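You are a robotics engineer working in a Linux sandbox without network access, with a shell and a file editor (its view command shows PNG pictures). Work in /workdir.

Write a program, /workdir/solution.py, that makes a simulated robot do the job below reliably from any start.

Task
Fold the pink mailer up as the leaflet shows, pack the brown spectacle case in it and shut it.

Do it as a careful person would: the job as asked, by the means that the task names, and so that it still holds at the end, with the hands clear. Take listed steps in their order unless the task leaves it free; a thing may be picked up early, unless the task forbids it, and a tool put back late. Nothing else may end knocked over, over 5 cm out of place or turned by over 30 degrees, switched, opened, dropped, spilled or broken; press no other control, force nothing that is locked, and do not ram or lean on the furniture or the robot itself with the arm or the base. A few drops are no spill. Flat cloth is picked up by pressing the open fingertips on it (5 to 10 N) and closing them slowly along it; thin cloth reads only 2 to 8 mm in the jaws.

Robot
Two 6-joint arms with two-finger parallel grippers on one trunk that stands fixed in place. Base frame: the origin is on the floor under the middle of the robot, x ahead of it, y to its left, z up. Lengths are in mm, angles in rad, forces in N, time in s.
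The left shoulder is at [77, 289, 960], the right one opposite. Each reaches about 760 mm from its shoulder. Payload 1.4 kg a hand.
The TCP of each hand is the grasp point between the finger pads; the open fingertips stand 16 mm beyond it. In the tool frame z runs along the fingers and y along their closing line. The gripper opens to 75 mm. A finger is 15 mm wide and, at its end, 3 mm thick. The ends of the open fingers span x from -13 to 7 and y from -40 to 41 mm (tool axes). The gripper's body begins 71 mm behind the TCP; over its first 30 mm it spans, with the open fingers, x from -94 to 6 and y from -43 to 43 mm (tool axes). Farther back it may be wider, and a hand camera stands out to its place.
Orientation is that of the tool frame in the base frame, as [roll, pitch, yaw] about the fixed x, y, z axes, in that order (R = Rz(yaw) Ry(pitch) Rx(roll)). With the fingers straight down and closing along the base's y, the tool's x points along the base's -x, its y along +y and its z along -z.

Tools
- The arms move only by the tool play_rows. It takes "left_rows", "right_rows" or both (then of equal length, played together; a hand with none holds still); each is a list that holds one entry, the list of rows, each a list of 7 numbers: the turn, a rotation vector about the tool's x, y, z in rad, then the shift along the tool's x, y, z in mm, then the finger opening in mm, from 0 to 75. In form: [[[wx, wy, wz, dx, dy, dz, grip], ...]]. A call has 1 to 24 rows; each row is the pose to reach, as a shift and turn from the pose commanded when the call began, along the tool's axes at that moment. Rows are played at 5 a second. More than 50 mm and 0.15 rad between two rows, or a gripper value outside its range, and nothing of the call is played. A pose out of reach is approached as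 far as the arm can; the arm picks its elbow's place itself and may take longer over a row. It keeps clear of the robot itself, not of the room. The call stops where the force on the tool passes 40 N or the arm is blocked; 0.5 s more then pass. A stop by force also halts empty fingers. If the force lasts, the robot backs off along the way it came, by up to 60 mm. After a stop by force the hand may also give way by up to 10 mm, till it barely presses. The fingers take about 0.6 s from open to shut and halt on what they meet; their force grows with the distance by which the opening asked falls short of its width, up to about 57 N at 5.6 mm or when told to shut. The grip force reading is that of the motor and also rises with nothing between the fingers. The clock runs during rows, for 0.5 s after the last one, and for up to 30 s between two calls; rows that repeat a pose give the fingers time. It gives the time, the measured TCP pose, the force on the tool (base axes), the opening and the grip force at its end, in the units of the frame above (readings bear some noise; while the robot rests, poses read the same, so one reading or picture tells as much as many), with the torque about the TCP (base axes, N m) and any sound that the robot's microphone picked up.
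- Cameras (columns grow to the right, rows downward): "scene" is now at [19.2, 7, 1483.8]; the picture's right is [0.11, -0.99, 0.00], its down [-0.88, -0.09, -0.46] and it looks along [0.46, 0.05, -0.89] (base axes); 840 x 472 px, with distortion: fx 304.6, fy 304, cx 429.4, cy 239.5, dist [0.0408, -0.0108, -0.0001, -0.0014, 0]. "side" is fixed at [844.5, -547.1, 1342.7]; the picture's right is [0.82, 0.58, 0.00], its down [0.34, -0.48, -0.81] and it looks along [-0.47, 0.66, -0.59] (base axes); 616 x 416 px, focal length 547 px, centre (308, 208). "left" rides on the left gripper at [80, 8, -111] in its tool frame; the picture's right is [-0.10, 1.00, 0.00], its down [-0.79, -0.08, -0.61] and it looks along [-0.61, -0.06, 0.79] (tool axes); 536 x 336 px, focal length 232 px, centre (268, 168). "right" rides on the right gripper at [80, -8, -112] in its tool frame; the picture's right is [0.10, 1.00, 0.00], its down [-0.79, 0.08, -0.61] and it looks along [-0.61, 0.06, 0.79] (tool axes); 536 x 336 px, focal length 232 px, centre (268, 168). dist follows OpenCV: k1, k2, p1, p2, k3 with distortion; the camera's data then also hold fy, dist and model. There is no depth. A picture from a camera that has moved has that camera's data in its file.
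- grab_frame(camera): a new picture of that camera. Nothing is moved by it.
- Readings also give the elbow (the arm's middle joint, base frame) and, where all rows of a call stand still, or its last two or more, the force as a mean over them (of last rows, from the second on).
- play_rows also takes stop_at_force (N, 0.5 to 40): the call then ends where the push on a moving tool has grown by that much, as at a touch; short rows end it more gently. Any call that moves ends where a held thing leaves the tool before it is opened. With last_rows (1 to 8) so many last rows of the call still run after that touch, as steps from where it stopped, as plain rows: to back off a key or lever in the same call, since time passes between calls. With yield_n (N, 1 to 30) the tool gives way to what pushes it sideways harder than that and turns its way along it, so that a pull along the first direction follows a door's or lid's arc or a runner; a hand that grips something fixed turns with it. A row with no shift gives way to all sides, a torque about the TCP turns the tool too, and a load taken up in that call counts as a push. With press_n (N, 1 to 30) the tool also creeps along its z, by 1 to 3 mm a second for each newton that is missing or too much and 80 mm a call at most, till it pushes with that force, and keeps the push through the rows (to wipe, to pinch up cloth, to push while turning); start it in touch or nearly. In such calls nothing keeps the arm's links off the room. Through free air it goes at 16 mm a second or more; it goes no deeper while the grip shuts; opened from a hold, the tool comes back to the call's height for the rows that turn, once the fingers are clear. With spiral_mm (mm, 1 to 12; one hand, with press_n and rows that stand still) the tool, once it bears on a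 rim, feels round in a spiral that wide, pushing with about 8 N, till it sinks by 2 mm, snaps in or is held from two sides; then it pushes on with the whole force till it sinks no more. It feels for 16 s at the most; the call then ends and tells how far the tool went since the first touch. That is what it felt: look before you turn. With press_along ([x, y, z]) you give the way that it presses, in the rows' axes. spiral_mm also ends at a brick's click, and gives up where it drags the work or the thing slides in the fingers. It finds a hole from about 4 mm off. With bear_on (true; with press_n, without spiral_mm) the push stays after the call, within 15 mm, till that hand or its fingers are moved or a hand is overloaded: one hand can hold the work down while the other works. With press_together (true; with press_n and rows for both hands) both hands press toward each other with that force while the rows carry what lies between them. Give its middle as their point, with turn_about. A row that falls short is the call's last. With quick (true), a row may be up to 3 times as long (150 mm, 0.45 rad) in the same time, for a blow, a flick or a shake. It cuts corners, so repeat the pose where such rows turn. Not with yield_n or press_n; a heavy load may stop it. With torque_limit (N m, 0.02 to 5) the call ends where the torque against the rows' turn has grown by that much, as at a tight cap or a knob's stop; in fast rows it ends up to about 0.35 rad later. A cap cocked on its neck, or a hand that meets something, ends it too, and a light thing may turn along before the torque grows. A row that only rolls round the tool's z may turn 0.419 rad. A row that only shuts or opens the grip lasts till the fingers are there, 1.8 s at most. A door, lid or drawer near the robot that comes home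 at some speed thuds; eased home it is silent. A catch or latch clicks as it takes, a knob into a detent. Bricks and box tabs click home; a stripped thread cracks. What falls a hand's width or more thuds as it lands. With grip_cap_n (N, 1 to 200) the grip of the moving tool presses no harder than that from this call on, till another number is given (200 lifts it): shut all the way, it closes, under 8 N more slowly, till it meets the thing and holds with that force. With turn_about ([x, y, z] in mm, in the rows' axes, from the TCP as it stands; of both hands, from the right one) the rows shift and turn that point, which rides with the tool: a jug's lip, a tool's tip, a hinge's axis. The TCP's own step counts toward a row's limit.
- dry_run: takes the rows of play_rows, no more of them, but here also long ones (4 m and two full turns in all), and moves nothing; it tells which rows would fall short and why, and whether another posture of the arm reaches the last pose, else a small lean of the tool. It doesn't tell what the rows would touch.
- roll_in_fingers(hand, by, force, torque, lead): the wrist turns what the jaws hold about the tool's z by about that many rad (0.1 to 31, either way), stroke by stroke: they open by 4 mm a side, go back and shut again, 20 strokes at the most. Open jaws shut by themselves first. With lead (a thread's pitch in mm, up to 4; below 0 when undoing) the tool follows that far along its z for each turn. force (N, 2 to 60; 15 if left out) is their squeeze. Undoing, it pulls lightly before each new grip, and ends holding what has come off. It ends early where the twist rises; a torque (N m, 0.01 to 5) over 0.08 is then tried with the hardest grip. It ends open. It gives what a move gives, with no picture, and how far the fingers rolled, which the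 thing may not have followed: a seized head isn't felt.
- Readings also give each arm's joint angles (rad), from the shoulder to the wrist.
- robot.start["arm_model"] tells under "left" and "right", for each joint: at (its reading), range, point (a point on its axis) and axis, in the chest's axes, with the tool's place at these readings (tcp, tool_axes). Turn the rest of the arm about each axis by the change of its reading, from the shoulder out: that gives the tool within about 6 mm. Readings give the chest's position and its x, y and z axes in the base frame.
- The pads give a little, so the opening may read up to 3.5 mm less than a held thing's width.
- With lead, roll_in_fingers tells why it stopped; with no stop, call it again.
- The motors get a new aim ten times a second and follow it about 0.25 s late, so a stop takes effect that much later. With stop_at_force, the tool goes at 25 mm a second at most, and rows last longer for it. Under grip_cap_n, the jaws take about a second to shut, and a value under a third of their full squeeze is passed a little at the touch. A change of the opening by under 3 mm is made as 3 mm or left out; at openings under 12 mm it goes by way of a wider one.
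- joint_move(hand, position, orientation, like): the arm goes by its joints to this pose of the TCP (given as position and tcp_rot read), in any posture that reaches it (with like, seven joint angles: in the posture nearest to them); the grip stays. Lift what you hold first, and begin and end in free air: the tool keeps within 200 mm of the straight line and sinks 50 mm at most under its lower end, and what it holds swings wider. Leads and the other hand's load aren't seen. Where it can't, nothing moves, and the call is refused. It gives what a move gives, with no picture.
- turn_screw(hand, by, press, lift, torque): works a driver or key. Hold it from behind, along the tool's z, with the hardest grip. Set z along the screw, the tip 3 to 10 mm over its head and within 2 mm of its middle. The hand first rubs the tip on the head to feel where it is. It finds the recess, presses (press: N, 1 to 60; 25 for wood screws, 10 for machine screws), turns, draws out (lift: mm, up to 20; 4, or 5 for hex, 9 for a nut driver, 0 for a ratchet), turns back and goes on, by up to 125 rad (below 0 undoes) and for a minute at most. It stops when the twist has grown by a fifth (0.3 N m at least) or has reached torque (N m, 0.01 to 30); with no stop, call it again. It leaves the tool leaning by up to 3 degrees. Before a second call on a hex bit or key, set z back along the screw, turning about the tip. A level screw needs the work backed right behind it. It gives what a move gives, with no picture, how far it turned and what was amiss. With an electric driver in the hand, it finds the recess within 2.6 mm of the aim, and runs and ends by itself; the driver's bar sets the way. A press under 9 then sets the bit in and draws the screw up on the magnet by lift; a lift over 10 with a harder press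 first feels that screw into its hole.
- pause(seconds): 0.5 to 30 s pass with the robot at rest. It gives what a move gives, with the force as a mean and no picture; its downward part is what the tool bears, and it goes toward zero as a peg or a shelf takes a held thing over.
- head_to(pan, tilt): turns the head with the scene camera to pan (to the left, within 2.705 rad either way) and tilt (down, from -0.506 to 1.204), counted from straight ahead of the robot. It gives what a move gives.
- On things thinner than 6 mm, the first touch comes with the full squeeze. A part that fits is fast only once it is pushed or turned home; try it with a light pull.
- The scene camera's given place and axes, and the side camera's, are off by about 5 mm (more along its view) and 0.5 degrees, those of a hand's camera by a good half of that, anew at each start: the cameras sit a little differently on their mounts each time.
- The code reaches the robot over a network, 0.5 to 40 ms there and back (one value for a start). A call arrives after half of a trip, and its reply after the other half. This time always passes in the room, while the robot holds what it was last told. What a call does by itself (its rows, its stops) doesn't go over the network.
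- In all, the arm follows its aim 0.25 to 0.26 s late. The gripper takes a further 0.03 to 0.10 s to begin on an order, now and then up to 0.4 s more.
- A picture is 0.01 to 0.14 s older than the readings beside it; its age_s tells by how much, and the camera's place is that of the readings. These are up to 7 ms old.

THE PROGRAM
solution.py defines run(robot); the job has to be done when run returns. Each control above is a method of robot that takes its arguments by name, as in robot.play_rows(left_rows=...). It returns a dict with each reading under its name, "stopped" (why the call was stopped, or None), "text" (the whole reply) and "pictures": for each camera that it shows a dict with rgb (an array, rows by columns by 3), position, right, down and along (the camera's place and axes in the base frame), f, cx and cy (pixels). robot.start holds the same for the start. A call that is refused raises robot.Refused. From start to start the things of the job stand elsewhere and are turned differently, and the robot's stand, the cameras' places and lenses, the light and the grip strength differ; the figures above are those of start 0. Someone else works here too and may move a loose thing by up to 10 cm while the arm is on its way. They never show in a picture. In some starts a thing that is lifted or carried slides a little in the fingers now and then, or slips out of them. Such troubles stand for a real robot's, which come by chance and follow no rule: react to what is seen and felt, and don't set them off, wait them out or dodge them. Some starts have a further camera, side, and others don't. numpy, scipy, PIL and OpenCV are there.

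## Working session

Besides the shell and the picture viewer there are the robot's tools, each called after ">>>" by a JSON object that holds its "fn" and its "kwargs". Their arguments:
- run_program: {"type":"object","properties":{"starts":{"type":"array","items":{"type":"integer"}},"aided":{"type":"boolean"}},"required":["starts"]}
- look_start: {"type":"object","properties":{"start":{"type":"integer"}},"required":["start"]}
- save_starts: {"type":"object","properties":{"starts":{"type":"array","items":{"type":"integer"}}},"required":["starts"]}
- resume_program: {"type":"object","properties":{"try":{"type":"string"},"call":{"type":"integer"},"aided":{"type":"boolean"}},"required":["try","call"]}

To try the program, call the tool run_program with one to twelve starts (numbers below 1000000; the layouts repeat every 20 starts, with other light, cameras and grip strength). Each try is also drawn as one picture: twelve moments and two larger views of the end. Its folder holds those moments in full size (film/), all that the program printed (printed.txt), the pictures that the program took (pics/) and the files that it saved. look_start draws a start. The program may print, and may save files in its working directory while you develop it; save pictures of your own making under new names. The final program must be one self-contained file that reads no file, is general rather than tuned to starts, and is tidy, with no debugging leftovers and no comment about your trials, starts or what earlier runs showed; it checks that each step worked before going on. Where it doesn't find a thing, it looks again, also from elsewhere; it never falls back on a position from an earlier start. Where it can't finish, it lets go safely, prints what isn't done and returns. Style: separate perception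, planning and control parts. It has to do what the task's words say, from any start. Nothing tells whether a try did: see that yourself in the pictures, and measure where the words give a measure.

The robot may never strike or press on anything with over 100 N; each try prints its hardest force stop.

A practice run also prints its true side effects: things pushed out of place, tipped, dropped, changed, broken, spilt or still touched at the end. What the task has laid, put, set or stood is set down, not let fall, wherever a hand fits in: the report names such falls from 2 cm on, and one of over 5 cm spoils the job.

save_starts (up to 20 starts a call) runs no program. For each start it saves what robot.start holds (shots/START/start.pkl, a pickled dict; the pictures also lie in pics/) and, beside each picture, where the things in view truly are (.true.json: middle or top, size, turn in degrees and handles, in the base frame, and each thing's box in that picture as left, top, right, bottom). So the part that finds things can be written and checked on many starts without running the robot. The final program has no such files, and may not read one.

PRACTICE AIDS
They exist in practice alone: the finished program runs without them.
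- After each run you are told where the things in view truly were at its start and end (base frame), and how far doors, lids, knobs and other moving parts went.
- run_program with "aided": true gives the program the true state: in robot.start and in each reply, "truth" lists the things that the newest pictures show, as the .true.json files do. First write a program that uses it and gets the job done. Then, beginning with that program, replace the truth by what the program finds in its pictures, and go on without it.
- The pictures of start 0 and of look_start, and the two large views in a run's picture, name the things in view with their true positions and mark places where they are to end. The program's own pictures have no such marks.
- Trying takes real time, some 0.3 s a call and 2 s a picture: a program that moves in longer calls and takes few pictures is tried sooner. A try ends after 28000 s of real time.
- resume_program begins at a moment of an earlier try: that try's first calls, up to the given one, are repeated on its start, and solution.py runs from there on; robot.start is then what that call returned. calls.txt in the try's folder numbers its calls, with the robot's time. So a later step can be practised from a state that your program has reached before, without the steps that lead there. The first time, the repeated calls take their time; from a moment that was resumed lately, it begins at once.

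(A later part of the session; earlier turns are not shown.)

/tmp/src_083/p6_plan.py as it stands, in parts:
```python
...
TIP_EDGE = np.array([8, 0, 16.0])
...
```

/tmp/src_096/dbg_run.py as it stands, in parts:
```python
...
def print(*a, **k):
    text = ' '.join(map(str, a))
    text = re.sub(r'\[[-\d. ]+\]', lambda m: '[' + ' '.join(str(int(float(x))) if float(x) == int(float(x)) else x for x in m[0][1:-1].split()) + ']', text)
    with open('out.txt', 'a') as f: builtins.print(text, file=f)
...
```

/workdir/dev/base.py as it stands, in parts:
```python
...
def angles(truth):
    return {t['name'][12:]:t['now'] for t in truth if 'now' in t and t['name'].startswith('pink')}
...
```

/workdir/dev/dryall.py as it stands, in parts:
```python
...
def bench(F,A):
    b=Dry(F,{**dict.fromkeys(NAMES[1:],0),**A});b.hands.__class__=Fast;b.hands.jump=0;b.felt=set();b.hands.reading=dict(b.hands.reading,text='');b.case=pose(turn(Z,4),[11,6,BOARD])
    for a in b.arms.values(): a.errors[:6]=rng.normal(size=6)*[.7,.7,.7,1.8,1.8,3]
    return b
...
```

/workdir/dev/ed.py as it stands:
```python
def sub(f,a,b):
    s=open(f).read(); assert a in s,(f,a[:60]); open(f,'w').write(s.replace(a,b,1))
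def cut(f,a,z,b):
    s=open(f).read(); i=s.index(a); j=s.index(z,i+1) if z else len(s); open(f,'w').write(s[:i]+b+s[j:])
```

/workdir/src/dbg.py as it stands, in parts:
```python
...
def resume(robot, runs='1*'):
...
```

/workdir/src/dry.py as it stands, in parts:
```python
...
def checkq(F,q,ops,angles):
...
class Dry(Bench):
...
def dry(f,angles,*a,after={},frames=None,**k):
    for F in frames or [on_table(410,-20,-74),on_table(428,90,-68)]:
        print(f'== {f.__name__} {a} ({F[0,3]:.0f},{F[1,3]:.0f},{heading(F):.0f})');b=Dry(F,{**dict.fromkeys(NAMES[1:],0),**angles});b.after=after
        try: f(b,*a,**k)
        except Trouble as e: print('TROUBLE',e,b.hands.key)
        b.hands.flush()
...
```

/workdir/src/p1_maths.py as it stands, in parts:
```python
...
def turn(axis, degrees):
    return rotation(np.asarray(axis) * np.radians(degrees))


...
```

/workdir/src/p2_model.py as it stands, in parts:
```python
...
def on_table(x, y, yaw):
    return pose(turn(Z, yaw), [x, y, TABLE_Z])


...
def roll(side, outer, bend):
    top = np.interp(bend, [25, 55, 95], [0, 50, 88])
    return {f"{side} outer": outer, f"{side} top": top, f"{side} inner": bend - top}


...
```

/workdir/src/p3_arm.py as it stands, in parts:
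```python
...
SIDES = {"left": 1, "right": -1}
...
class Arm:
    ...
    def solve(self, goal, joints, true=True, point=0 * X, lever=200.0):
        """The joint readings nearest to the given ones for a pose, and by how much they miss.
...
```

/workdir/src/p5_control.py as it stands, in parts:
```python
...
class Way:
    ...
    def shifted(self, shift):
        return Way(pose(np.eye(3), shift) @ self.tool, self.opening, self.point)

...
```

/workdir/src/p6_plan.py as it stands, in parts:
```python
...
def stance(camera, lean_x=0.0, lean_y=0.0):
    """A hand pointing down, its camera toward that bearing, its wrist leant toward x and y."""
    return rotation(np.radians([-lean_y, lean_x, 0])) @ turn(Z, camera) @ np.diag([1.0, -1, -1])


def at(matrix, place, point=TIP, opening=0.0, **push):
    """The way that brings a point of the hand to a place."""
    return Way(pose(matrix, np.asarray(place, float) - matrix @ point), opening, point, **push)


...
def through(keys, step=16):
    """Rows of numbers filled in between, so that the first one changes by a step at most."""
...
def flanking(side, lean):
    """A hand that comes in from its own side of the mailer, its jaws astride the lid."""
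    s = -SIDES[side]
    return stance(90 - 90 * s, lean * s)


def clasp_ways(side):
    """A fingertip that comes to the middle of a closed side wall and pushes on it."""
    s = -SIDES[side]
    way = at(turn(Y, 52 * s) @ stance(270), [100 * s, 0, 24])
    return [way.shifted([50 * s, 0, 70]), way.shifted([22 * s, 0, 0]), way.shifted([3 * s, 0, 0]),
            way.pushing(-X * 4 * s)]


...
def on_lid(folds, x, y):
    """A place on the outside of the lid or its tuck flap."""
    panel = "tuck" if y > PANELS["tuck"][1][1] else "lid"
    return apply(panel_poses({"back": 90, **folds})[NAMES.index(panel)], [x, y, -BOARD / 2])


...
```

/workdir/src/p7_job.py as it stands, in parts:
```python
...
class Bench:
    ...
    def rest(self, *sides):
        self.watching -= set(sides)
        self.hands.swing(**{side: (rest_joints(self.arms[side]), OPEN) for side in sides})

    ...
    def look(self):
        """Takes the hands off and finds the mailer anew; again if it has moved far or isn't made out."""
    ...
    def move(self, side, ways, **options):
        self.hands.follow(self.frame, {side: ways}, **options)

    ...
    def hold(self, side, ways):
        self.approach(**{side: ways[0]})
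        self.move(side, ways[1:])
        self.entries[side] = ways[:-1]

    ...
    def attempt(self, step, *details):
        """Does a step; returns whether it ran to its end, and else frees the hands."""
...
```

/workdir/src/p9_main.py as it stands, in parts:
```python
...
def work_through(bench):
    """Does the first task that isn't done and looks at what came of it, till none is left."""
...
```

```bash
cd /workdir; export OMP_NUM_THREADS=1 OPENBLAS_NUM_THREADS=1; sed -n 1,45p src/p3_arm.py; cat > /tmp/d.py <<'E'
exec(open('/workdir/src/dry.py').read())
T={**dict.fromkeys(NAMES[1:],0),**roll('right',90,179),**roll('left',90,179),'front':90,'back':90,**{e:90 for e in EAR_STANCES}}
Fs=[on_table(425,-20,-70),on_table(440,-40,-62),on_table(398,0,-87),on_table(435,130,-64),on_table(418,80,-82),on_table(350,0,-95)]
b=Dry(Fs[0],T)
for side in SIDES:
  s=-SIDES[side];res=[]
  for cam in range(0,360,30):
    for lx in (15,25,35,45,55):
      for ly in (-30,-15,0):
        w=at(stance(cam,lx*s,ly),[100*s,0,24]);worst=(99,'')
        for F in Fs:
            q={k:b.hands.goal[k] for k in SIDES};a=b.arms[side]
            q[side],miss=a.solve(F@w.tool,a.home)
            if miss>1: worst=(-99,'');break
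            o=checkq(F,q,{k:0 for k in SIDES},T)
            for k,v in o.items():
                if k[0]==side[0] and k[2:] not in('LO','RO','LI','RI','LT','RT','LFE','LBE','RFE','RBE'): worst=min(worst,(round(v),k))
        res.append((worst,cam,lx,ly))
  print(side,sorted(res,reverse=True)[:14])
E
python3 /tmp/d.py
```

```text
# ------------------------------------------------------------------ the arms' model

SIDES = {"left": 1, "right": -1}
OPEN = 75.0
TIP = np.array([2.0, 0, 16])
TIP_EDGE = np.array([8.0, 0, 16])
APEXES = np.array([[4.3, -40.2, 16], [4.3, 40.2, 16]])
STIFFNESS = np.array([80, 80, 80, 10, 10, 10.0])
BACKLASH = np.radians([0.14, 0.05, 0.03, 0.04, 0.07, 0.05])


class Trouble(Exception):
    """A step of the job can't be done."""


class Arm:
    """Kinematics of one arm, with the errors that its own camera has shown."""
    JOINTS = [0, 1, 3, 4, 5, 6]
    ERROR_SPREAD = np.array([0.8, 0.8, 0.8, 2, 2, 4, 0.3, 0.3, 0.3, 2, 2, 4])

    def __init__(self, start, side):
        model = start["arm_model"][side]
        chest = pose(np.array(start["chest axes"]).T, start["chest position"])
        self.side = side
        self.home = np.array(model["at"])[self.JOINTS]
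        self.ranges = np.array(model["range"])[self.JOINTS].T
        self.limits = self.ranges + [[0.05, 0.05, 0.2, 0.05, 0.05, 0.05], [-0.05] * 6]
        self.points = apply(chest, np.array(model["point"])[self.JOINTS])
        self.axes = [unit(chest[:3, :3] @ model["axis"][j]) for j in self.JOINTS]
        tool = Rotation.from_matrix(np.array(model["tool_axes"]).T).as_matrix()
        self.tool = chest @ pose(tool, model["tcp"])
        self.errors = np.zeros(len(self.ERROR_SPREAD))
        self.mount = inverse(read_pose(start, side)) @ camera_pose(start["pictures"][side])

    def chain(self, joints):
        """The tool's pose, and a point on each joint's axis with its direction."""
        frame, points, axes = np.eye(4), [], []
        for point, axis, angle in zip(self.points, self.axes, joints - self.home):
            points.append(apply(frame, point))
            axes.append(frame[:3, :3] @ axis)
            step = rotation(axis * angle)
            frame = frame @ pose(step, point - step @ point)
        return frame @ self.tool, np.array(points), np.array(axes)

left [((25, 'l:LW'), 180, 25, -15), ((25, 'l:LW'), 180, 15, -15), ((22, 'llim'), 180, 35, -15), ((16, 'llim'), 180, 45, -15), ((14, 'l:front'), 180, 25, -30), ((14, 'l:LW'), 300, 45, -15), ((13, 'llim'), 150, 45, 0), ((13, 'l:front'), 180, 15, -30), ((13, 'l:LW'), 210, 35, -30), ((12, 'llim'), 300, 35, -30), ((12, 'l:lid'), 210, 25, -30), ((11, 'llim'), 180, 35, -30), ((11, 'llim'), 150, 45, -15), ((11, 'l:front'), 150, 35, -15)]
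right [((21, 'rtab'), 210, 35, -15), ((20, 'rlim'), 0, 15, -15), ((18, 'r:RW'), 210, 25, -15), ((16, 'rlim'), 210, 15, -30), ((16, 'rlim'), 0, 25, -15), ((14, 'r:front'), 0, 25, -30), ((14, 'r:RW'), 240, 45, -15), ((13, 'r:front'), 0, 15, -30), ((13, 'r:RW'), 330, 35, -30), ((13, 'r:RW'), 210, 15, -15), ((12, 'rlim'), 210, 25, -30), ((12, 'rlim'), 0, 35, -15), ((12, 'rlim'), 0, 35, -30), ((12, 'r:lid'), 330, 25, -30)]
```

```bash
cd /workdir; sed -n 45,111p src/p3_arm.py
```

```text
    def jacobian(self, joints, point=0 * X):
        frame, points, axes = self.chain(joints)
        return frame, np.vstack([np.cross(axes, apply(frame, point) - points).T, axes.T])

    def true_pose(self, joints):
        return self.chain(joints + np.radians(self.errors[:6]))[0]

    def true_mount(self):
        return self.mount @ nudge(self.errors[6:])

    def true_camera(self, joints):
        return self.true_pose(joints) @ self.true_mount()

    def solve(self, goal, joints, true=True, point=0 * X, lever=200.0):
        """The joint readings nearest to the given ones for a pose, and by how much they miss.

        The miss is that of a point of the hand, with its turn counted at the end of a lever.
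        """
        weights, limits = np.repeat([1, lever], 3), self.limits if true else self.ranges
        for _ in range(40):
            frame, jacobian = self.jacobian(joints + true * np.radians(self.errors[:6]), point)
            miss = weights * np.r_[apply(goal, point) - apply(frame, point),
                                   rotation_vector(goal[:3, :3] @ frame[:3, :3].T)]
            jacobian, stopped = jacobian * weights[:, None], np.zeros(6, bool)
            for _ in range(3):
                step = np.linalg.solve(jacobian.T @ jacobian + np.diag(25 + 1e9 * stopped), jacobian.T @ miss)
                stopped |= np.where(step < 0, joints <= limits[0], joints >= limits[1])
            if np.abs(step).max() < 5e-5:
                break
            joints = np.clip(joints + step * min(1, 0.4 / np.abs(step).max()), *limits)
        return joints, np.linalg.norm(miss)

    def reach(self, goal, point, joints):
        """The joint readings for a pose; at the arm's limits the hand turns a little about the point."""
        joints, miss = self.solve(goal, joints, point=point)
        if miss > 0.5:
            joints, miss = self.solve(goal, joints, point=point, lever=8)
        if miss > 3:
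            raise Trouble(f"the {self.side} hand can't reach its place")
        return joints

    def read_joints(self, reading):
        joints = np.array(reading[f"{self.side}_joint angles"])[self.JOINTS]
        return self.solve(read_pose(reading, self.side), joints, true=False)[0]


def read_pose(reading, side):
    return pose(Rotation.from_euler("xyz", reading[f"{side}_tcp_rot"]).as_matrix(),
                reading[f"{side}_position"])


def camera_pose(picture):
    axes = np.c_[picture["right"], picture["down"], picture["along"]]
    return pose(Rotation.from_matrix(axes).as_matrix(), picture["position"])


def finger_corners(side, opening):
    """The hull of one finger in the tool's frame; side is +1 or -1 along its y."""
    sections = ((16, -2, 2.5), (0, -15, 6), (-20, -33, 14), (-40, -59, 22), (-56, -92, 28))
    return np.array([(x, side * (opening / 2 + y), z)
                     for z, back, thick in sections for x in (back, 8) for y in (0, thick)])


PALM = np.array([(x, y, z) for x in (-100, 10) for y in (-45, 45) for z in (-56, -90)])
CAMERA_BODY = np.array([(x, y, z) for x in (55, 100) for y in (-30, 30) for z in (-84, -135)])
```

```bash
cd /workdir; export OMP_NUM_THREADS=1 OPENBLAS_NUM_THREADS=1; sed -i 's/for cam in range(0,360,30):/for cam in [270-s*k for k in (10,20,30,40,50,60)]:/; s/for lx in (15,25,35,45,55)/for lx in (28,34,40,46,52)/; s/for ly in (-30,-15,0)/for ly in (-30,-22,-15,-8)/' /tmp/d.py; python3 /tmp/d.py
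```

```text
left [((17, 'llim'), 300, 46, -22), ((16, 'llim'), 310, 40, -22), ((16, 'lbeam'), 310, 46, -22), ((16, 'l:LW'), 310, 40, -15), ((16, 'l:LW'), 310, 34, -22), ((15, 'l:LW'), 300, 46, -15), ((15, 'l:LW'), 290, 52, -15), ((14, 'l:LW'), 300, 40, -22), ((14, 'l:LW'), 290, 46, -22), ((13, 'llim'), 310, 28, -30), ((13, 'l:LW'), 310, 40, -8), ((12, 'ltab'), 310, 46, -15), ((12, 'llim'), 300, 40, -30), ((12, 'llim'), 300, 34, -30)]
right [((22, 'r:RW'), 210, 34, -15), ((19, 'r:RW'), 210, 28, -15), ((18, 'r:RW'), 220, 34, -15), ((18, 'r:RW'), 220, 28, -22), ((17, 'rlim'), 220, 34, -22), ((17, 'rlim'), 210, 28, -22), ((16, 'rtab'), 220, 40, -15), ((16, 'rlim'), 220, 40, -22), ((16, 'rlim'), 210, 34, -22), ((16, 'r:RW'), 230, 40, -15), ((16, 'r:RW'), 230, 34, -22), ((16, 'r:RW'), 210, 34, -8), ((15, 'rbeam'), 230, 40, -22), ((15, 'r:RW'), 240, 46, -15)]
```

```bash
cd /workdir/src; python3 - <<'E'
exec(open('/workdir/dev/ed.py').read())
sub('p6_plan.py','way = at(turn(Y, 52 * s) @ stance(270), [100 * s, 0, 24])','way = at(stance(270 - 30 * s, 46 * s, -18), [100 * s, 0, 24], TIP_EDGE)')
E
cat > x_b.py <<'E'
def main(robot):
    b = resume(robot)
    work_through(b); b.rest(*SIDES)
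E
./mk x_b.py; cd ..; ./brief 124_start46 | grep '@' | cut -c1-100| sed -n 15,24p;  ./brief 124_start40 | grep '@' | cut -c1-100| sed -n 17,30p
```

```text
15@439 crease side wall left 1 419,86,-67 [0 -2 -1] LI=14 LO=26 LT=45   
16@486 close side wall left 1 423,85,-68 [-1 3 3] LO=89 LT=89 LI=90 LBE=90   
17@505 pack case 1 416,82,-69 [-2 0 -8]    
18@516 shift tray 1 410,61,-82 [0 -2 -3]    
19@530 bend wings 1 408,61,-82 [1 0 -2] LW=41 RW=41   
20@558 double wing left 1 408,54,-80 [1 7 -1] LW=96   
21@586 double wing right 1 379,72,-100 [-20 -23 -26] RW=47   
22@590 379,71,-100 [0 1 0]    
23@601 shift tray 1 409,59,-83 [0 1 -4]    
24@629 double wing right 2 380,77,-102 [-20 -22 -26] RW=50   ERR LW+7
17@526 pack case 1 424,-9,-72 [-2 1 -5]    
18@537 shift tray 1 401,-1,-87 [0 1 2]    
19@551 bend wings 1 402,-2,-86 [0 1 1] LW=41 RW=41   
20@579 double wing left 1 404,-3,-87 [-1 2 3] LW=96   
21@607 double wing right 1 403,0,-89 [-1 -4 -1] RW=96   ERR LW+7
22@622 bend tuck 1 404,-0,-88 [0 1 1] tuck=35   ERR LW+10
23@632 crease lid 1 414,-0,-87 [1 0 10] lid=30   
24@657 fold tuck 1 317,-28,-67 [20 23 -98] lid=22 tuck=62   
25@661 316,-28,-67 [0 -1 0]    
26@672 shift tray 1 414,-17,-99 [-12 18 15] tuck=54   
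27@683 shift tray 2 444,-26,-106 [-19 28 45] lid=31 tuck=69   ERR RW-9
28@687 445,-25,-106 [0 -1 1]    ERR RW-6
29@715 shut lid 1 404,-4,-111 [-5 -9 -46] lid=23 tuck=63   
30@719 403,-3,-111 [0 0 -1]    ERR RW-11
```

>>> {"fn": "resume_program", "kwargs": {"try": "124_start46", "call": 505, "aided": true}}

```text
start 46: the program ran to its end; ended at 1188 s after 161 calls; force stops 0; side effects: none; picture: runs/127_start46/film.png
truly, at the start (base frame, mm): pink mailer middle [375.0, 155.0, 741.0], turned -53.0 degrees; brown spectacle case middle [625.0, 82.0, 756.0], turned -34.0 degrees; pink mailer inside top [379.0, 157.0, 743.0], turned -53.0 degrees; pink mailer left outer wall middle [301.0, 254.0, 741.0], turned to -0.0 degrees (shut 90.0, open 0.0); pink mailer left wall top middle [283.0, 277.0, 741.0], turned to 0.0 degrees (shut 90.0, open 0.0); pink mailer left inner wall middle [266.0, 300.0, 741.0], turned to 0.0 degrees (shut 90.0, open 0.0); pink mailer left front ear middle [239.0, 202.0, 741.0], turned to -0.0 degrees (shut 90.0, open 0.0); pink mailer left back ear middle [368.0, 299.0, 741.0], turned to 0.0 degrees (shut 90.0, open 0.0); pink mailer front wall middle [310.0, 106.0, 741.0], turned to 0.0 degrees (shut 90.0, open 0.0); pink mailer back wall middle [441.0, 204.0, 741.0], turned to -0.0 degrees (shut 90.0, open 0.0); pink mailer left lid wing middle [443.0, 338.0, 741.0], turned to 0.0 degrees (shut 90.0, open 0.0); pink mailer lid middle [505.0, 253.0, 741.0], turned to -0.0 degrees (shut 90.0, open 0.0); pink mailer right outer wall middle [450.0, 56.0, 741.0], turned to -0.0 degrees (shut 90.0, open 0.0); pink mailer right front ear middle [383.0, 11.0, 741.0], turned to -0.0 degrees (shut 90.0, open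 0.0); pink mailer right back ear middle [512.0, 108.0, 741.0], turned to 0.0 degrees (shut 90.0, open 0.0); pink mailer right wall top middle [467.0, 33.0, 741.0], turned to 0.0 degrees (shut 90.0, open 0.0)
truly, at the end (base frame, mm): pink mailer middle [397.0, 55.0, 741.0], turned -78.0 degrees; brown spectacle case middle [408.0, 55.0, 759.0], turned 105.0 degrees; pink mailer inside top [401.0, 56.0, 743.0], turned -78.0 degrees; pink mailer left wall top middle [378.0, 148.0, 793.0], turned to 89.2 degrees (shut 90.0, open 0.0); pink mailer left front ear middle [346.0, 142.0, 766.0], turned to 89.5 degrees (shut 90.0, open 0.0); pink mailer left outer wall middle [377.0, 152.0, 767.0], turned to 89.4 degrees (shut 90.0, open 0.0); pink mailer left inner wall middle [378.0, 145.0, 768.0], turned to 89.9 degrees (shut 90.0, open 0.0); pink mailer left lid wing middle [380.0, 136.0, 772.0], turned to 102.1 degrees (shut 90.0, open 0.0); pink mailer left back ear middle [408.0, 155.0, 765.0], turned to 89.5 degrees (shut 90.0, open 0.0); pink mailer lid middle [397.0, 55.0, 790.0], turned to 91.1 degrees (shut 90.0, open 0.0); pink mailer front wall middle [341.0, 44.0, 767.0], turned to 89.1 degrees (shut 90.0, open 0.0); pink mailer tuck flap middle [344.0, 44.0, 766.0], turned to 88.4 degrees (shut 90.0, open 0.0); pink mailer right front ear middle [385.0, -45.0, 766.0], turned to 89.5 degrees (shut 90.0, open 0.0); pink mailer right wall top middle [417.0, -38.0, 793.0], turned to 77.5 degrees (shut 90.0, open 0.0); pink mailer back wall middle [452.0, 67.0, 767.0], turned to 91.3 degrees (shut 90.0, open 0.0); pink mailer right outer wall middle [417.0, -41.0, 767.0], turned to 89.6 degrees (shut 90.0, open 0.0)
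truly, parts that move: pink mailer left outer wall turns from 90 (shut) to 0 (open) degrees: -0 at the start, -2 to 90.5 on the way, 89.4 at the end; pink mailer left wall top turns from 90 (shut) to 0 (open) degrees: 0 at the start, 0 to 98.8 on the way, 89.2 at the end; pink mailer left inner wall turns from 90 (shut) to 0 (open) degrees: 0 at the start, -0.1 to 104.9 on the way, 89.9 at the end; pink mailer left front ear turns from 90 (shut) to 0 (open) degrees: -0 at the start, -74 to 172 on the way, 89.5 at the end; pink mailer left back ear turns from 90 (shut) to 0 (open) degrees: 0 at the start, -22.5 to 156.5 on the way, 89.5 at the end; pink mailer front wall turns from 90 (shut) to 0 (open) degrees: 0 at the start, 0 to 159.7 on the way, 89.1 at the end; pink mailer back wall turns from 90 (shut) to 0 (open) degrees: -0 at the start, -0.2 to 144.7 on the way, 91.3 at the end; pink mailer left lid wing turns from 90 (shut) to 0 (open) degrees: 0 at the start, 0 to 172 on the way, 102.1 at the end
```

>>> {"fn": "resume_program", "kwargs": {"try": "124_start40", "call": 661, "aided": true}}

```text
start 40: the program ran to its end; ended at 1720 s after 360 calls; force stops 0; side effects: none; picture: runs/128_start40/film.png
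truly, at the start (base frame, mm): pink mailer middle [401.0, 27.0, 741.0], turned -80.0 degrees; brown spectacle case middle [606.0, -123.0, 756.0], turned -175.0 degrees; pink mailer inside top [405.0, 28.0, 743.0], turned -80.0 degrees; pink mailer right front ear middle [342.0, -105.0, 741.0], turned to -0.0 degrees (shut 90.0, open 0.0); pink mailer right inner wall middle [433.0, -151.0, 741.0], turned to 0.0 degrees (shut 90.0, open 0.0); pink mailer right wall top middle [428.0, -123.0, 741.0], turned to 0.0 degrees (shut 90.0, open 0.0); pink mailer right outer wall middle [423.0, -95.0, 741.0], turned to -0.0 degrees (shut 90.0, open 0.0); pink mailer left front ear middle [301.0, 131.0, 741.0], turned to -0.0 degrees (shut 90.0, open 0.0); pink mailer right back ear middle [501.0, -77.0, 741.0], turned to 0.0 degrees (shut 90.0, open 0.0); pink mailer front wall middle [321.0, 13.0, 741.0], turned to 0.0 degrees (shut 90.0, open 0.0); pink mailer left outer wall middle [380.0, 149.0, 741.0], turned to -0.0 degrees (shut 90.0, open 0.0); pink mailer left wall top middle [375.0, 178.0, 741.0], turned to 0.0 degrees (shut 90.0, open 0.0); pink mailer left inner wall middle [370.0, 206.0, 741.0], turned to 0.0 degrees (shut 90.0, open 0.0); pink mailer back wall middle [482.0, 41.0, 741.0], turned to -0.0 degrees (shut 90.0, open 0.0); pink mailer right lid wing middle [581.0, -48.0, 741.0], turned to 0.0 degrees (shut 90.0, open 0.0); pink mailer left back ear middle [460.0, 159.0, 741.0], turned to 0.0 degrees (shut 90.0, open 0.0)
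truly, at the end (base frame, mm): pink mailer middle [418.0, -135.0, 741.0], turned 8.0 degrees; brown spectacle case middle [426.0, -118.0, 759.0], turned 13.0 degrees; pink mailer inside top [417.0, -131.0, 743.0], turned 8.0 degrees; pink mailer front wall middle [426.0, -191.0, 767.0], turned to 89.9 degrees (shut 90.0, open 0.0); pink mailer left lid wing middle [328.0, -123.0, 844.0], turned to 89.7 degrees (shut 90.0, open 0.0); pink mailer tuck flap middle [417.0, -126.0, 903.0], turned to 67.5 degrees (shut 90.0, open 0.0); pink mailer right front ear middle [516.0, -153.0, 766.0], turned to 89.5 degrees (shut 90.0, open 0.0); pink mailer left front ear middle [328.0, -180.0, 766.0], turned to 89.5 degrees (shut 90.0, open 0.0); pink mailer lid middle [412.0, -92.0, 846.0], turned to 11.3 degrees (shut 90.0, open 0.0); pink mailer right wall top middle [512.0, -122.0, 793.0], turned to 76.2 degrees (shut 90.0, open 0.0); pink mailer right lid wing middle [499.0, -98.0, 844.0], turned to 95.5 degrees (shut 90.0, open 0.0); pink mailer right inner wall middle [508.0, -122.0, 769.0], turned to 102.8 degrees (shut 90.0, open 0.0); pink mailer right outer wall middle [515.0, -121.0, 767.0], turned to 89.6 degrees (shut 90.0, open 0.0); pink mailer left wall top middle [324.0, -149.0, 792.0], turned to 91.0 degrees (shut 90.0, open 0.0); pink mailer left inner wall middle [327.0, -148.0, 767.0], turned to 88.2 degrees (shut 90.0, open 0.0); pink mailer left outer wall middle [320.0, -149.0, 767.0], turned to 89.5 degrees (shut 90.0, open 0.0)
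truly, parts that move: pink mailer right front ear turns from 90 (shut) to 0 (open) degrees: -0 at the start, -73.5 to 155.7 on the way, 89.5 at the end; pink mailer right inner wall turns from 90 (shut) to 0 (open) degrees: 0 at the start, -0.2 to 121.6 on the way, 102.8 at the end; pink mailer right wall top turns from 90 (shut) to 0 (open) degrees: 0 at the start, -0.1 to 91 on the way, 76.2 at the end; pink mailer right outer wall turns from 90 (shut) to 0 (open) degrees: -0 at the start, -0.1 to 90.9 on the way, 89.6 at the end; pink mailer left front ear turns from 90 (shut) to 0 (open) degrees: -0 at the start, -76.7 to 165 on the way, 89.5 at the end; pink mailer right back ear turns from 90 (shut) to 0 (open) degrees: 0 at the start, -5.7 to 155.3 on the way, 89.5 at the end; pink mailer front wall turns from 90 (shut) to 0 (open) degrees: 0 at the start, 0 to 160.5 on the way, 89.9 at the end; pink mailer left outer wall turns from 90 (shut) to 0 (open) degrees: -0 at the start, -5.6 to 90.5 on the way, 89.5 at the end
```

```bash
cd /workdir; ./brief 127 | cut -c1-150; ./brief 128 | cut -c1-150
```

```text
=== /workdir/runs/127_start46
    ~~ box [-2, 7, -5] call 509 carry_tray | bench.move_both(**{side: ways[-1:] for side, ways in clasps.items()})
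    ~~ box [-3, 7, -2] call 510 carry_tray | bench.move_both(**{side: ways[-1:] for side, ways in clasps.items()})
    ~~ box [-3, 6, -1] call 511 carry_tray | bench.move_both(**{side: ways[-1:] for side, ways in clasps.items()})
18@516 carry tray 1 417,61,-78 [5 -1 4] front=88 back=90 LO=89 LT=89 LI=90 LFE=90 LBE=90 RO=90 RT=78 RI=101 RFE=90 RBE=90   
    packed [2 9 19] 3 seen [4 11 3]
    ~~ box [0, 1, -5] call 522 bend_wings | bend_flaps(bench, {side: f"{side} wing" for side in SIDES}, WING_FOLDS
19@530 bend wings 1 416,60,-78 [0 1 -1] LW=41 RW=41   
    packed [2 10 19] 3 seen [3 9 3]
20@554 double wing left 1 414,59,-77 [0 0 -2] LW=102   
    packed [2 10 19] 3 seen [2 11 2]
21@578 double wing right 1 413,59,-77 [0 0 -1] RW=96   
    packed [1 10 19] 3 seen [2 12 3]
22@593 bend tuck 1 413,58,-78 [0 1 0] tuck=35   
    packed [2 10 19] 3 seen [2 12 3]
23@603 crease lid 1 413,58,-77 [0 0 -1] lid=39   
24@628 fold tuck 1 411,58,-76 [1 -1 -1] tuck=63   ERR LW-6
    ~~ box [0, -2, -5] call 646 shut_lid | tucked = bench.chase(left=hook, right=tuck)
25@656 shut lid 1 406,59,-78 [-1 -1 -5] lid=85 tuck=95   ERR lid+6 tuck+20 RW+23
26@665 press lid 1 405,58,-77 [0 0 -1] lid=91 tuck=88   ERR RW+21
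=== /workdir/runs/128_start40
    !! t1132 ["left hand out of reach, : row 6 (row 6: the arm would meet the robot's body; short by 11.0 mm and 0.017 rad)"]
    carry_tray: the arm would meet the robot's body
    ~~ box [2, 3, -3] call 667 look | Bench.look(self); state(self, f"s{TRUTH['n']:02d}", quiet=True)
26@670 carry tray 1 316,-30,-66 [1 2 -2] front=90 back=89 lid=22 tuck=62 LO=89 LT=91 LI=88 LFE=90 LBE=90 LW=95 RO=90 RT=76 RI=103 RFE=90 RBE=90 RW=96 
    packed [5 28 19] 0 seen [4 12 -10]
    !! t1149 ["left hand out of reach, : row 6 (row 6: the arm would meet the robot's body; short by 10.0 mm and 0.017 rad)"]
    carry_tray: the arm would meet the robot's body
27@679 carry tray 2 316,-30,-66 [0 0 0]    
    packed [5 28 19] 0 seen [4 12 -10]
    ~~ box [1, -1, 16] call 683 crease_lid | bench.move("right", ways, step=8)
28@688 crease lid 1 328,-23,-64 [1 -2 15] tuck=66   
    packed [6 27 19] 0 seen [4 12 -10]
    ~~ box [0, -1, 15] call 692 crease_lid | bench.move("right", ways, step=8)
29@697 crease lid 2 343,-15,-64 [0 -1 16]    
    packed [6 27 19] 0 seen [4 12 -10]
    ~~ box [-3, 0, -17] call 700 shut_lid | hook_lid(bench, hook[0])
    ~~ box [-1, -2, 5] call 705 shut_lid | tucked = bench.chase(left=hook, right=tuck)
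    ~~ box [-6, -4, -13] call 711 shut_lid | tucked = bench.chase(left=hook, right=tuck)
    !! t1235 ["right hand out of reach, : row 2 (row 2: the arm would meet the robot's body; short by 13.0 mm and 0.017 rad)"]
    shut_lid: the arm would meet the robot's body
    ~~ box [4, -5, -21] call 722 look | Bench.look(self); state(self, f"s{TRUTH['n']:02d}", quiet=True)
30@725 shut lid 1 295,-19,-70 [-6 -17 -45] lid=28 tuck=78   
31@729 294,-21,-71 [-1 2 -1]   0.67 
    !! t1261 ["left hand out of reach, : row 6 (row 6: the arm would meet the robot's body; short by 8.0 mm and 0.017 rad)"]
    carry_tray: the arm would meet the robot's body
32@738 carry tray 1 294,-20,-71 [0 -1 0]   0.69 
    !! t1280 ["left hand out of reach, : row 6 (row 6: the arm would meet the robot's body; short by 8.0 mm and 0.017 rad)"]
    carry_tray: the arm would meet the robot's body
33@747 carry tray 2 294,-21,-71 [0 0 0]   0.68 
    ~~ box [1, -1, 7] call 751 crease_lid | bench.move("right", ways, step=8)
34@756 crease lid 1 302,-20,-70 [1 2 8] lid=20 tuck=73  0.67 
    packed [8 28 19] 0 seen [4 12 -10]
    ~~ box [1, 0, 6] call 760 crease_lid | bench.move("right", ways, step=8)
35@765 crease lid 2 307,-15,-69 [1 -3 6]    
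    packed [7 28 19] 0 seen [4 12 -10]
    ~~ box [-4, 1, -21] call 768 shut_lid | hook_lid(bench, hook[0])
    ~~ box [-7, -6, -14] call 782 shut_lid | tucked = bench.chase(left=hook, right=tuck)
    !! t1362 ["right hand out of reach, : row 1 (row 1: the arm would meet the robot's body; short by 6.0 mm and 0.0 rad)"]
    shut_lid: the arm would meet the robot's body
    ~~ box [15, -3, -22] call 788 look | Bench.look(self); state(self, f"s{TRUTH['n']:02d}", quiet=True)
36@791 shut lid 2 253,-24,-64 [4 -12 -53] tuck=76  0.60 
37@795 253,-25,-64 [0 1 0]   0.69 
    packed [8 27 19] 0 seen [4 12 -10]
    !! t1386 ["left hand out of reach, : row 21 (row 21: the arm would meet the robot's body; short by 6.0 mm and 0.052 rad)"]
    carry_tray: the arm would meet the robot's body
38@803 carry tray 1 253,-24,-64 [0 -1 0]   0.68 
    packed [8 27 19] 0 seen [4 12 -10]
    !! t1402 ["left hand out of reach, : row 21 (row 21: the arm would meet the robot's body; short by 6.0 mm and 0.052 rad)"]
    carry_tray: the arm would meet the robot's body
39@811 carry tray 2 252,-23,-64 [0 -1 0]    
    packed [8 27 19] 0 seen [4 12 -10]
40@820 crease lid 1 255,-23,-64 [0 2 3]   0.69 
    packed [7 28 19] 0 seen [4 12 -10]
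41@829 crease lid 2 256,-22,-63 [1 -1 1]   0.68 
    packed [8 26 19] 0 seen [4 12 -10]
    ~~ box [0, 2, -8] call 833 shut_lid | bench.hold("right", [tuck[0].shifted([50, -15, 40]), tuck[0].shifted([
    ~~ box [-4, 0, 9] call 836 shut_lid | tucked = bench.chase(left=hook, right=tuck)
    !! t1479 ["left hand out of reach, : row 1 (row 1: the arm would meet the robot's body; short by 13.0 mm and 0.035 rad)"]
    shut_lid: the arm would meet the robot's body
    ~~ box [85, 79, 67] call 845 look | Bench.look(self); state(self, f"s{TRUTH['n']:02d}", quiet=True)
42@848 shut lid 3 346,-71,16 [80 85 58] lid=3 tuck=65   
43@852 346,-74,16 [0 0 -3]    ERR LW+6
    packed [13 7 19] 4 seen [4 12 -10]
    carry_tray: the left hand can't reach its place
44@859 carry tray 1 346,-74,16 [0 0 1]    
    packed [13 7 19] 4 seen [4 12 -10]
    carry_tray: the left hand can't reach its place
45@867 carry tray 2 346,-74,16 [0 0 0]    
    packed [13 7 19] 4 seen [4 12 -10]
    crease_lid: the right hand can't reach its place
46@876 crease lid 1 346,-74,16 [0 1 0]    ERR LW+9
    packed [13 7 19] 4 seen [4 12 -10]
    crease_lid: the right hand can't reach its place
47@885 crease lid 2 346,-74,16 [0 0 0]    ERR LW+7
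    packed [13 7 19] 4 seen [4 12 -10]
    !! t1545 ["left hand out of reach, : row 8 (row 8: the arm would meet the robot's body; short by 14.0 mm and 0.017 rad)"]
    ~~ box [-10, 56, 6] call 889 shut_lid | hook_lid(bench, hook[0])
    shut_lid: the arm would meet the robot's body
48@896 shut lid 4 397,-53,6 [-10 55 6] lid=10 tuck=68 LW=90   
49@900 397,-53,6 [0 0 0]    
    packed [13 7 19] 4 seen [4 12 -10]
    carry_tray: the left hand can't reach its place
50@908 carry tray 1 397,-53,6 [0 0 0]    
    packed [13 7 19] 4 seen [4 12 -10]
    carry_tray: the left hand can't reach its place
51@916 carry tray 2 397,-53,6 [0 1 0]    
    packed [13 7 19] 4 seen [4 12 -10]
    crease_lid: the right hand can't reach its place
52@924 crease lid 1 397,-53,6 [0 -1 0]    
    packed [13 7 19] 4 seen [4 12 -10]
    crease_lid: the right hand can't reach its place
53@932 crease lid 2 397,-53,6 [0 0 0]    
    packed [13 7 19] 4 seen [4 12 -10]
    ~~ box [0, 15, -34] call 935 shut_lid | hook_lid(bench, hook[0])
    shut_lid: the right hand can't reach its place
54@942 shut lid 5 415,-88,8 [2 14 -37]    
55@946 415,-89,8 [0 -1 -1]    
    packed [11 12 19] 5 seen [4 12 -10]
    carry_tray: the left hand can't reach its place
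56@953 carry tray 1 415,-89,8 [0 0 0]    ERR RW+7
    packed [11 12 19] 5 seen [4 12 -10]
    carry_tray: the left hand can't reach its place
57@960 carry tray 2 415,-88,8 [0 0 0]    
    packed [11 12 19] 5 seen [4 12 -10]
    crease_lid: the right hand can't reach its place
58@968 crease lid 1 415,-89,8 [0 0 0]    ERR RW+7
    packed [11 12 19] 5 seen [4 12 -10]
    crease_lid: the right hand can't reach its place
59@977 crease lid 2 415,-89,8 [0 0 0]    
    packed [11 12 19] 5 seen [4 12 -10]
    ~~ box [3, 13, -39] call 980 shut_lid | hook_lid(bench, hook[0])
    shut_lid: the right hand can't reach its place
60@987 shut lid 6 432,-126,9 [2 12 -39]    
61@991 432,-125,9 [0 0 0]    
    packed [10 16 19] 5 seen [4 12 -10]
    carry_tray: the left hand can't reach its place
62@998 carry tray 1 432,-126,9 [0 0 0]    
    packed [10 16 19] 5 seen [4 12 -10]
    carry_tray: the left hand can't reach its place
63@1005 carry tray 2 432,-125,9 [0 0 0]    
    packed [10 16 19] 5 seen [4 12 -10]
    crease_lid: the right hand can't reach its place
64@1013 crease lid 1 432,-125,10 [0 0 0]    
    packed [10 16 19] 5 seen [4 12 -10]
    crease_lid: the right hand can't reach its place
65@1021 crease lid 2 432,-126,10 [0 0 0]    
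    packed [10 16 19] 5 seen [4 12 -10]
    TROUBLE the step 'shut lid' doesn't succeed
```

```bash
cd /workdir; for r in 1*; do :; done; grep -h -A3 '^>> crease lid 1' runs/1[012]*/out.txt | grep -E 'lower' | cut -c1-140 | tail -42
```

```text
lower   r tip [9 -80 60] err [-1 -9 -4] rot 2 f [1 -3 1] w0/14N box [1 -1 -3] tuck=42 lid=77
lower   r tip [7 -75 62] err [-3 -6 -1] rot 2 f [0 -2 2] w0/45N box [0 0 -1] lid=77 tuck=39
lower   r tip [10 -78 61] err [0 -8 -2] rot 2 f [0 -2 2] w0/11N box [-2 0 -5] lid=76 tuck=43
lower   r tip [9 -79 62] err [-1 -8 -3] rot 2 f [1 -2 1] w0/45N box [-1 -1 -3] tuck=45 lid=75
lower   r tip [10 -78 60] err [0 -8 -5] rot 2 f [-1 1 1] w0/10N box [1 2 14] tuck=39 lid=43
lower   r tip [10 -78 61] err [0 -8 -3] rot 2 f [1 -2 2] w0/8N box [0 -1 0] lid=73 tuck=49
lower   r tip [10 -78 61] err [0 -8 -3] rot 2 f [0 -2 2] w0/0N box [-1 -3 -2] lid=75 tuck=46
lower   r tip [9 -78 61] err [-1 -7 -3] rot 2 f [1 0 3] w0/6N box [-1 -1 -5] lid=76 tuck=46
lower   r tip [10 -78 62] err [0 -7 -2] rot 2 f [0 -1 2] w0/9N box [-1 -1 -5] lid=76 tuck=44
lower   r tip [8 -75 64] err [-2 -5 0] rot 1 f [0 -1 2] w0/10N box [0 1 -1] tuck=42 lid=75
lower   r tip [9 -77 65] err [-1 -6 0] rot 1 f [1 -2 1] w0/13N box [-1 -3 -4] lid=74 tuck=43
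lower   r tip [15 -77 59] err [5 -5 -6] rot 2 f [0 -1 1] w0/39N box [-1 -1 -1] tuck=42 lid=12 RT=84 RI=95
lower   r tip [8 -77 63] err [-2 -6 -2] rot 1 f [-1 -1 2] w0/29N box [1 0 0] lid=74 tuck=45
lower   r tip [8 -78 62] err [-2 -7 -3] rot 2 f [1 -2 2] w0/12N box [0 -2 0] tuck=45 lid=74
lower   r tip [7 -76 65] err [-3 -5 0] rot 1 f [-1 -2 3] w0/18N box [0 0 2] lid=73 tuck=42
lower   r tip [9 -76 63] err [-1 -5 -2] rot 1 f [1 -1 2] w0/10N box [0 -1 0] lid=74 tuck=45
lower   r tip [10 -78 62] err [0 -7 -3] rot 2 f [0 -1 2] w0/19N box [0 0 -2] lid=74 tuck=47
lower   r tip [9 -77 63] err [-1 -6 -1] rot 2 f [0 0 1] w0/18N box [-1 0 -4] lid=77 tuck=41
lower   r tip [9 -77 64] err [-1 -6 0] rot 1 f [0 -1 2] w0/45N box [1 0 -2] tuck=42 lid=75
lower   r tip [9 -79 61] err [-1 -8 -3] rot 2 f [0 -1 2] w0/14N box [1 0 -3] tuck=44 lid=76
lower   r tip [10 -77 62] err [0 -6 -2] rot 2 f [-1 -1 2] w0/11N box [-1 2 -5] tuck=45 lid=76
lower   r tip [9 -80 60] err [-1 -9 -5] rot 2 f [0 -1 2] w0/11N box [1 0 10] lid=41 tuck=43
lower   r tip [7 -80 64] err [-3 -8 -1] rot 2 f [0 -2 2] w0/18N box [0 -2 1] lid=72 tuck=48
lower   r tip [8 -79 61] err [-2 -8 -3] rot 2 f [-1 -3 2] w0/13N box [1 -1 -8] lid=77 tuck=41
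lower   r tip [9 -78 61] err [-1 -8 -3] rot 2 f [0 -2 2] w0/46N box [0 -1 -3] lid=76 tuck=43
lower   r tip [10 -80 61] err [0 -9 -4] rot 2 f [0 -2 2] w0/45N box [0 -2 -3] tuck=50 lid=75 back=92
lower   r tip [9 -79 60] err [-1 -8 -5] rot 1 f [1 -3 2] w0/0N box [0 -1 -2] tuck=43 lid=76
lower   r tip [7 -76 63] err [-3 -5 -1] rot 1 f [1 -3 2] w0/29N box [-1 -2 0] back=92 lid=73 tuck=48
lower   r tip [9 -79 61] err [-1 -8 -3] rot 2 f [1 -2 1] w0/0N box [0 -3 -4] tuck=44 lid=76
lower   r tip [10 -78 62] err [0 -7 -2] rot 2 f [1 -3 2] w0/30N box [-1 0 -3] tuck=47 lid=74
lower   r tip [7 -78 63] err [-3 -7 -2] rot 2 f [0 -1 3] w0/10N box [1 -1 -6] tuck=40 lid=76
lower   r tip [10 -80 60] err [0 -9 -4] rot 2 f [1 -2 1] w0/0N box [0 -2 -2] lid=76 tuck=45
lower   r tip [8 -73 59] err [-2 -6 -2] rot 1 f [0 -3 1] w0/42N box [0 1 0] lid=77 tuck=46
lower   r tip [11 -48 66] err [1 -5 -4] rot 1 f [-1 0 1] w0/38N box [1 -1 14] RO=90 lid=28
lower   r tip [13 -48 65] err [3 -5 -5] rot 1 f [-1 -1 1] w0/40N box [1 0 8] lid=28 tuck=79
lower   r tip [12 -49 66] err [2 -6 -4] rot 2 f [0 1 2] w0/44N box [0 1 1] lid=32 tuck=99
```

```bash
cd /workdir/src; cat > x_b.py <<'E'
def ways2(rests, r0, down, dip):
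    keys = [(-5, 25, 25), (6, 24, 28), (20, 21, 33), (42, 16, 38), (60, 12, 40), (81, 8, 40)]
    ways = []
    for lid, back, lean in through(keys, 9):
        if lid > rests["lid"] - 6:
            place = on_lid({"lid": lid, "tuck": rests["tuck"]}, 10, 217.5 + np.interp(lid, [25, 60], r0))
            on = lid > rests['lid'] + 2
            ways.append(at(turn(X, back) @ flanking("right", lean), place - Z * dip * on, TIP_EDGE, force=-Z * down * on))
    return ways
def crease2(bench, *a):
    ways = ways2(bench.angles, *a)
    bench.hold("right", [ways[0].shifted([15, 5, 35]), ways[0].shifted([0, 2, 8])])
    for w in ways:
        bench.move("right", [w], step=8); rep(bench, 'right', 'w', TIP_EDGE)
    bench.move("right", [ways[-1].shifted([0, 8, 40]), ways[-1].shifted([0, 30, 85]), ways[-1].shifted([40, 30, 110])])
def main(robot):
    b = resume(robot)
    for a in (((8, -6), 3, 0), ((8, -10), 3, 6)):
        b.attempt(crease2, *a); b.look()
        if b.angles['lid'] > 33: break
E
./mk x_b.py
```

```text
(no output)
```

>>> {"fn": "resume_program", "kwargs": {"try": "124_start40", "call": 661, "aided": true}}

```text
start 40: the program ran to its end; ended at 1174 s after 34 calls; force stops 0; side effects: none; picture: runs/129_start40/film.png
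truly, at the start (base frame, mm): pink mailer middle [401.0, 27.0, 741.0], turned -80.0 degrees; brown spectacle case middle [606.0, -123.0, 756.0], turned -175.0 degrees; pink mailer inside top [405.0, 28.0, 743.0], turned -80.0 degrees; pink mailer right front ear middle [342.0, -105.0, 741.0], turned to -0.0 degrees (shut 90.0, open 0.0); pink mailer right inner wall middle [433.0, -151.0, 741.0], turned to 0.0 degrees (shut 90.0, open 0.0); pink mailer right wall top middle [428.0, -123.0, 741.0], turned to 0.0 degrees (shut 90.0, open 0.0); pink mailer right outer wall middle [423.0, -95.0, 741.0], turned to -0.0 degrees (shut 90.0, open 0.0); pink mailer left front ear middle [301.0, 131.0, 741.0], turned to -0.0 degrees (shut 90.0, open 0.0); pink mailer right back ear middle [501.0, -77.0, 741.0], turned to 0.0 degrees (shut 90.0, open 0.0); pink mailer front wall middle [321.0, 13.0, 741.0], turned to 0.0 degrees (shut 90.0, open 0.0); pink mailer left outer wall middle [380.0, 149.0, 741.0], turned to -0.0 degrees (shut 90.0, open 0.0); pink mailer left wall top middle [375.0, 178.0, 741.0], turned to 0.0 degrees (shut 90.0, open 0.0); pink mailer left inner wall middle [370.0, 206.0, 741.0], turned to 0.0 degrees (shut 90.0, open 0.0); pink mailer back wall middle [482.0, 41.0, 741.0], turned to -0.0 degrees (shut 90.0, open 0.0); pink mailer right lid wing middle [581.0, -48.0, 741.0], turned to 0.0 degrees (shut 90.0, open 0.0); pink mailer left back ear middle [460.0, 159.0, 741.0], turned to 0.0 degrees (shut 90.0, open 0.0)
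truly, at the end (base frame, mm): pink mailer middle [332.0, -26.0, 741.0], turned -64.0 degrees; brown spectacle case middle [357.0, -20.0, 759.0], turned -65.0 degrees; pink mailer inside top [336.0, -24.0, 743.0], turned -64.0 degrees; pink mailer left lid wing middle [309.0, 58.0, 835.0], turned to 95.4 degrees (shut 90.0, open 0.0); pink mailer tuck flap middle [320.0, -32.0, 890.0], turned to 67.1 degrees (shut 90.0, open 0.0); pink mailer right lid wing middle [383.0, -96.0, 835.0], turned to 95.7 degrees (shut 90.0, open 0.0); pink mailer lid middle [361.0, -12.0, 842.0], turned to 25.1 degrees (shut 90.0, open 0.0); pink mailer left wall top middle [291.0, 60.0, 792.0], turned to 91.0 degrees (shut 90.0, open 0.0); pink mailer right wall top middle [374.0, -111.0, 793.0], turned to 76.2 degrees (shut 90.0, open 0.0); pink mailer left outer wall middle [290.0, 63.0, 767.0], turned to 89.4 degrees (shut 90.0, open 0.0); pink mailer left inner wall middle [293.0, 57.0, 767.0], turned to 88.2 degrees (shut 90.0, open 0.0); pink mailer right outer wall middle [375.0, -114.0, 767.0], turned to 89.6 degrees (shut 90.0, open 0.0); pink mailer right inner wall middle [372.0, -108.0, 769.0], turned to 102.7 degrees (shut 90.0, open 0.0); pink mailer front wall middle [282.0, -50.0, 767.0], turned to 89.9 degrees (shut 90.0, open 0.0); pink mailer back wall middle [383.0, -1.0, 767.0], turned to 90.6 degrees (shut 90.0, open 0.0)
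truly, parts that move: pink mailer right front ear turns from 90 (shut) to 0 (open) degrees: -0 at the start, -0 to -0 on the way, -0 at the end; pink mailer right inner wall turns from 90 (shut) to 0 (open) degrees: 0 at the start, 0 to 102.7 on the way, 102.7 at the end; pink mailer right wall top turns from 90 (shut) to 0 (open) degrees: 0 at the start, 0 to 76.2 on the way, 76.2 at the end; pink mailer right outer wall turns from 90 (shut) to 0 (open) degrees: -0 at the start, -0 to 89.6 on the way, 89.6 at the end; pink mailer left front ear turns from 90 (shut) to 0 (open) degrees: -0 at the start, -0 to -0 on the way, -0 at the end; pink mailer right back ear turns from 90 (shut) to 0 (open) degrees: 0 at the start, 0 to 0 on the way, 0 at the end; pink mailer front wall turns from 90 (shut) to 0 (open) degrees: 0 at the start, 0 to 89.9 on the way, 89.9 at the end; pink mailer left outer wall turns from 90 (shut) to 0 (open) degrees: -0 at the start, -0 to 89.4 on the way, 89.4 at the end
```

```bash
cd /workdir; cut -c1-150 runs/129*/out.txt
```

```text
resumed /workdir/runs/124_start40/s25.pkl
w       r tip [9 10 157] err [-1 -1 -2] rot 0 f [0 0 1] w0/0N box [0 -1 -1] RO=90 lid=22 tuck=62
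w       r tip [10 -7 145] err [0 -6 -7] rot 2 f [-1 2 1] w0/0N box [0 -1 -1] lid=29
w       r tip [11 -18 137] err [1 -7 -7] rot 2 f [0 1 0] w0/0N box [0 -1 -1] lid=35
w       r tip [11 -28 127] err [1 -9 -8] rot 2 f [0 0 1] w0/0N box [0 -1 -1] lid=42 tuck=65
w       r tip [10 -38 114] err [0 -12 -7] rot 3 f [0 -2 4] w0/0N box [0 -1 -1] lid=50 tuck=69
  ~~ box [2, 1, 6] call 670 crease2 | bench.move("right", [w], step=8); rep(bench, 'right', 'w', TIP_EDGE)
w       r tip [10 -49 96] err [0 -16 -9] rot 4 f [0 -2 2] w0/0N box [1 0 6] lid=53 tuck=77
w       r tip [12 -52 86] err [2 -13 -8] rot 3 f [-1 -1 1] w0/0N box [1 0 6] tuck=87
w       r tip [12 -56 74] err [2 -12 -8] rot 3 f [-1 -2 2] w0/0N box [1 0 6] lid=57
w       r tip [12 -59 62] err [2 -13 -8] rot 3 f [0 0 1] w0/0N box [1 0 6] lid=60
LOOK26 call 678 t1148 at 323,-24,-66 moved [1 0 8] vs [-1 0 1] 0.74 front=90 back=90 lid=22 tuck=63 LO=89 LT=91 LI=88 LFE=90 LBE=90 LW=95 RO=90 RT=76 
packed [5 27 19] 0 seen [4 12 -10]
w       r tip [9 9 156] err [-1 -2 -2] rot 1 f [-1 0 0] w0/12N box [1 0 -1] lid=22 tuck=63
w       r tip [10 -11 139] err [0 -10 -6] rot 2 f [-1 0 2] w0/12N box [1 0 -1] lid=32 tuck=69
w       r tip [10 -23 130] err [0 -13 -8] rot 3 f [0 -1 4] w0/12N box [1 0 -1] lid=40
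w       r tip [10 -29 120] err [0 -13 -9] rot 3 f [-1 0 3] w0/12N box [1 1 2] lid=47
  ~~ box [0, 0, 5] call 686 crease2 | bench.move("right", [w], step=8); rep(bench, 'right', 'w', TIP_EDGE)
w       r tip [10 -38 105] err [0 -14 -8] rot 3 f [0 -1 3] w0/12N box [1 0 4] lid=56
  ~~ box [3, 1, 17] call 687 crease2 | bench.move("right", [w], step=8); rep(bench, 'right', 'w', TIP_EDGE)
w       r tip [13 -41 87] err [3 -12 -11] rot 3 f [0 -2 0] w0/12N box [4 1 21] lid=30
w       r tip [14 -46 77] err [4 -11 -10] rot 3 f [0 -1 0] w0/12N box [4 1 21] 
w       r tip [15 -51 65] err [5 -12 -10] rot 3 f [-1 -1 0] w0/12N box [4 1 21] 
w       r tip [15 -54 53] err [5 -12 -10] rot 3 f [0 -1 1] w0/12N box [4 1 21] lid=31 tuck=75
LOOK27 call 695 t1174 at 345,-17,-63 moved [3 2 22] vs [0 1 1] 0.79 front=90 back=91 lid=25 tuck=67 LO=89 LT=91 LI=88 LFE=90 LBE=90 LW=95 RO=90 RT=76 
```

```bash
cd /workdir/src; sed -i 's/(((8, -6), 3, 0), ((8, -10), 3, 6))/(((3, -22), 2.5, 0), ((0, -28), 3, 0))/' x_b.py; ./mk x_b.py
```

```text
(no output)
```

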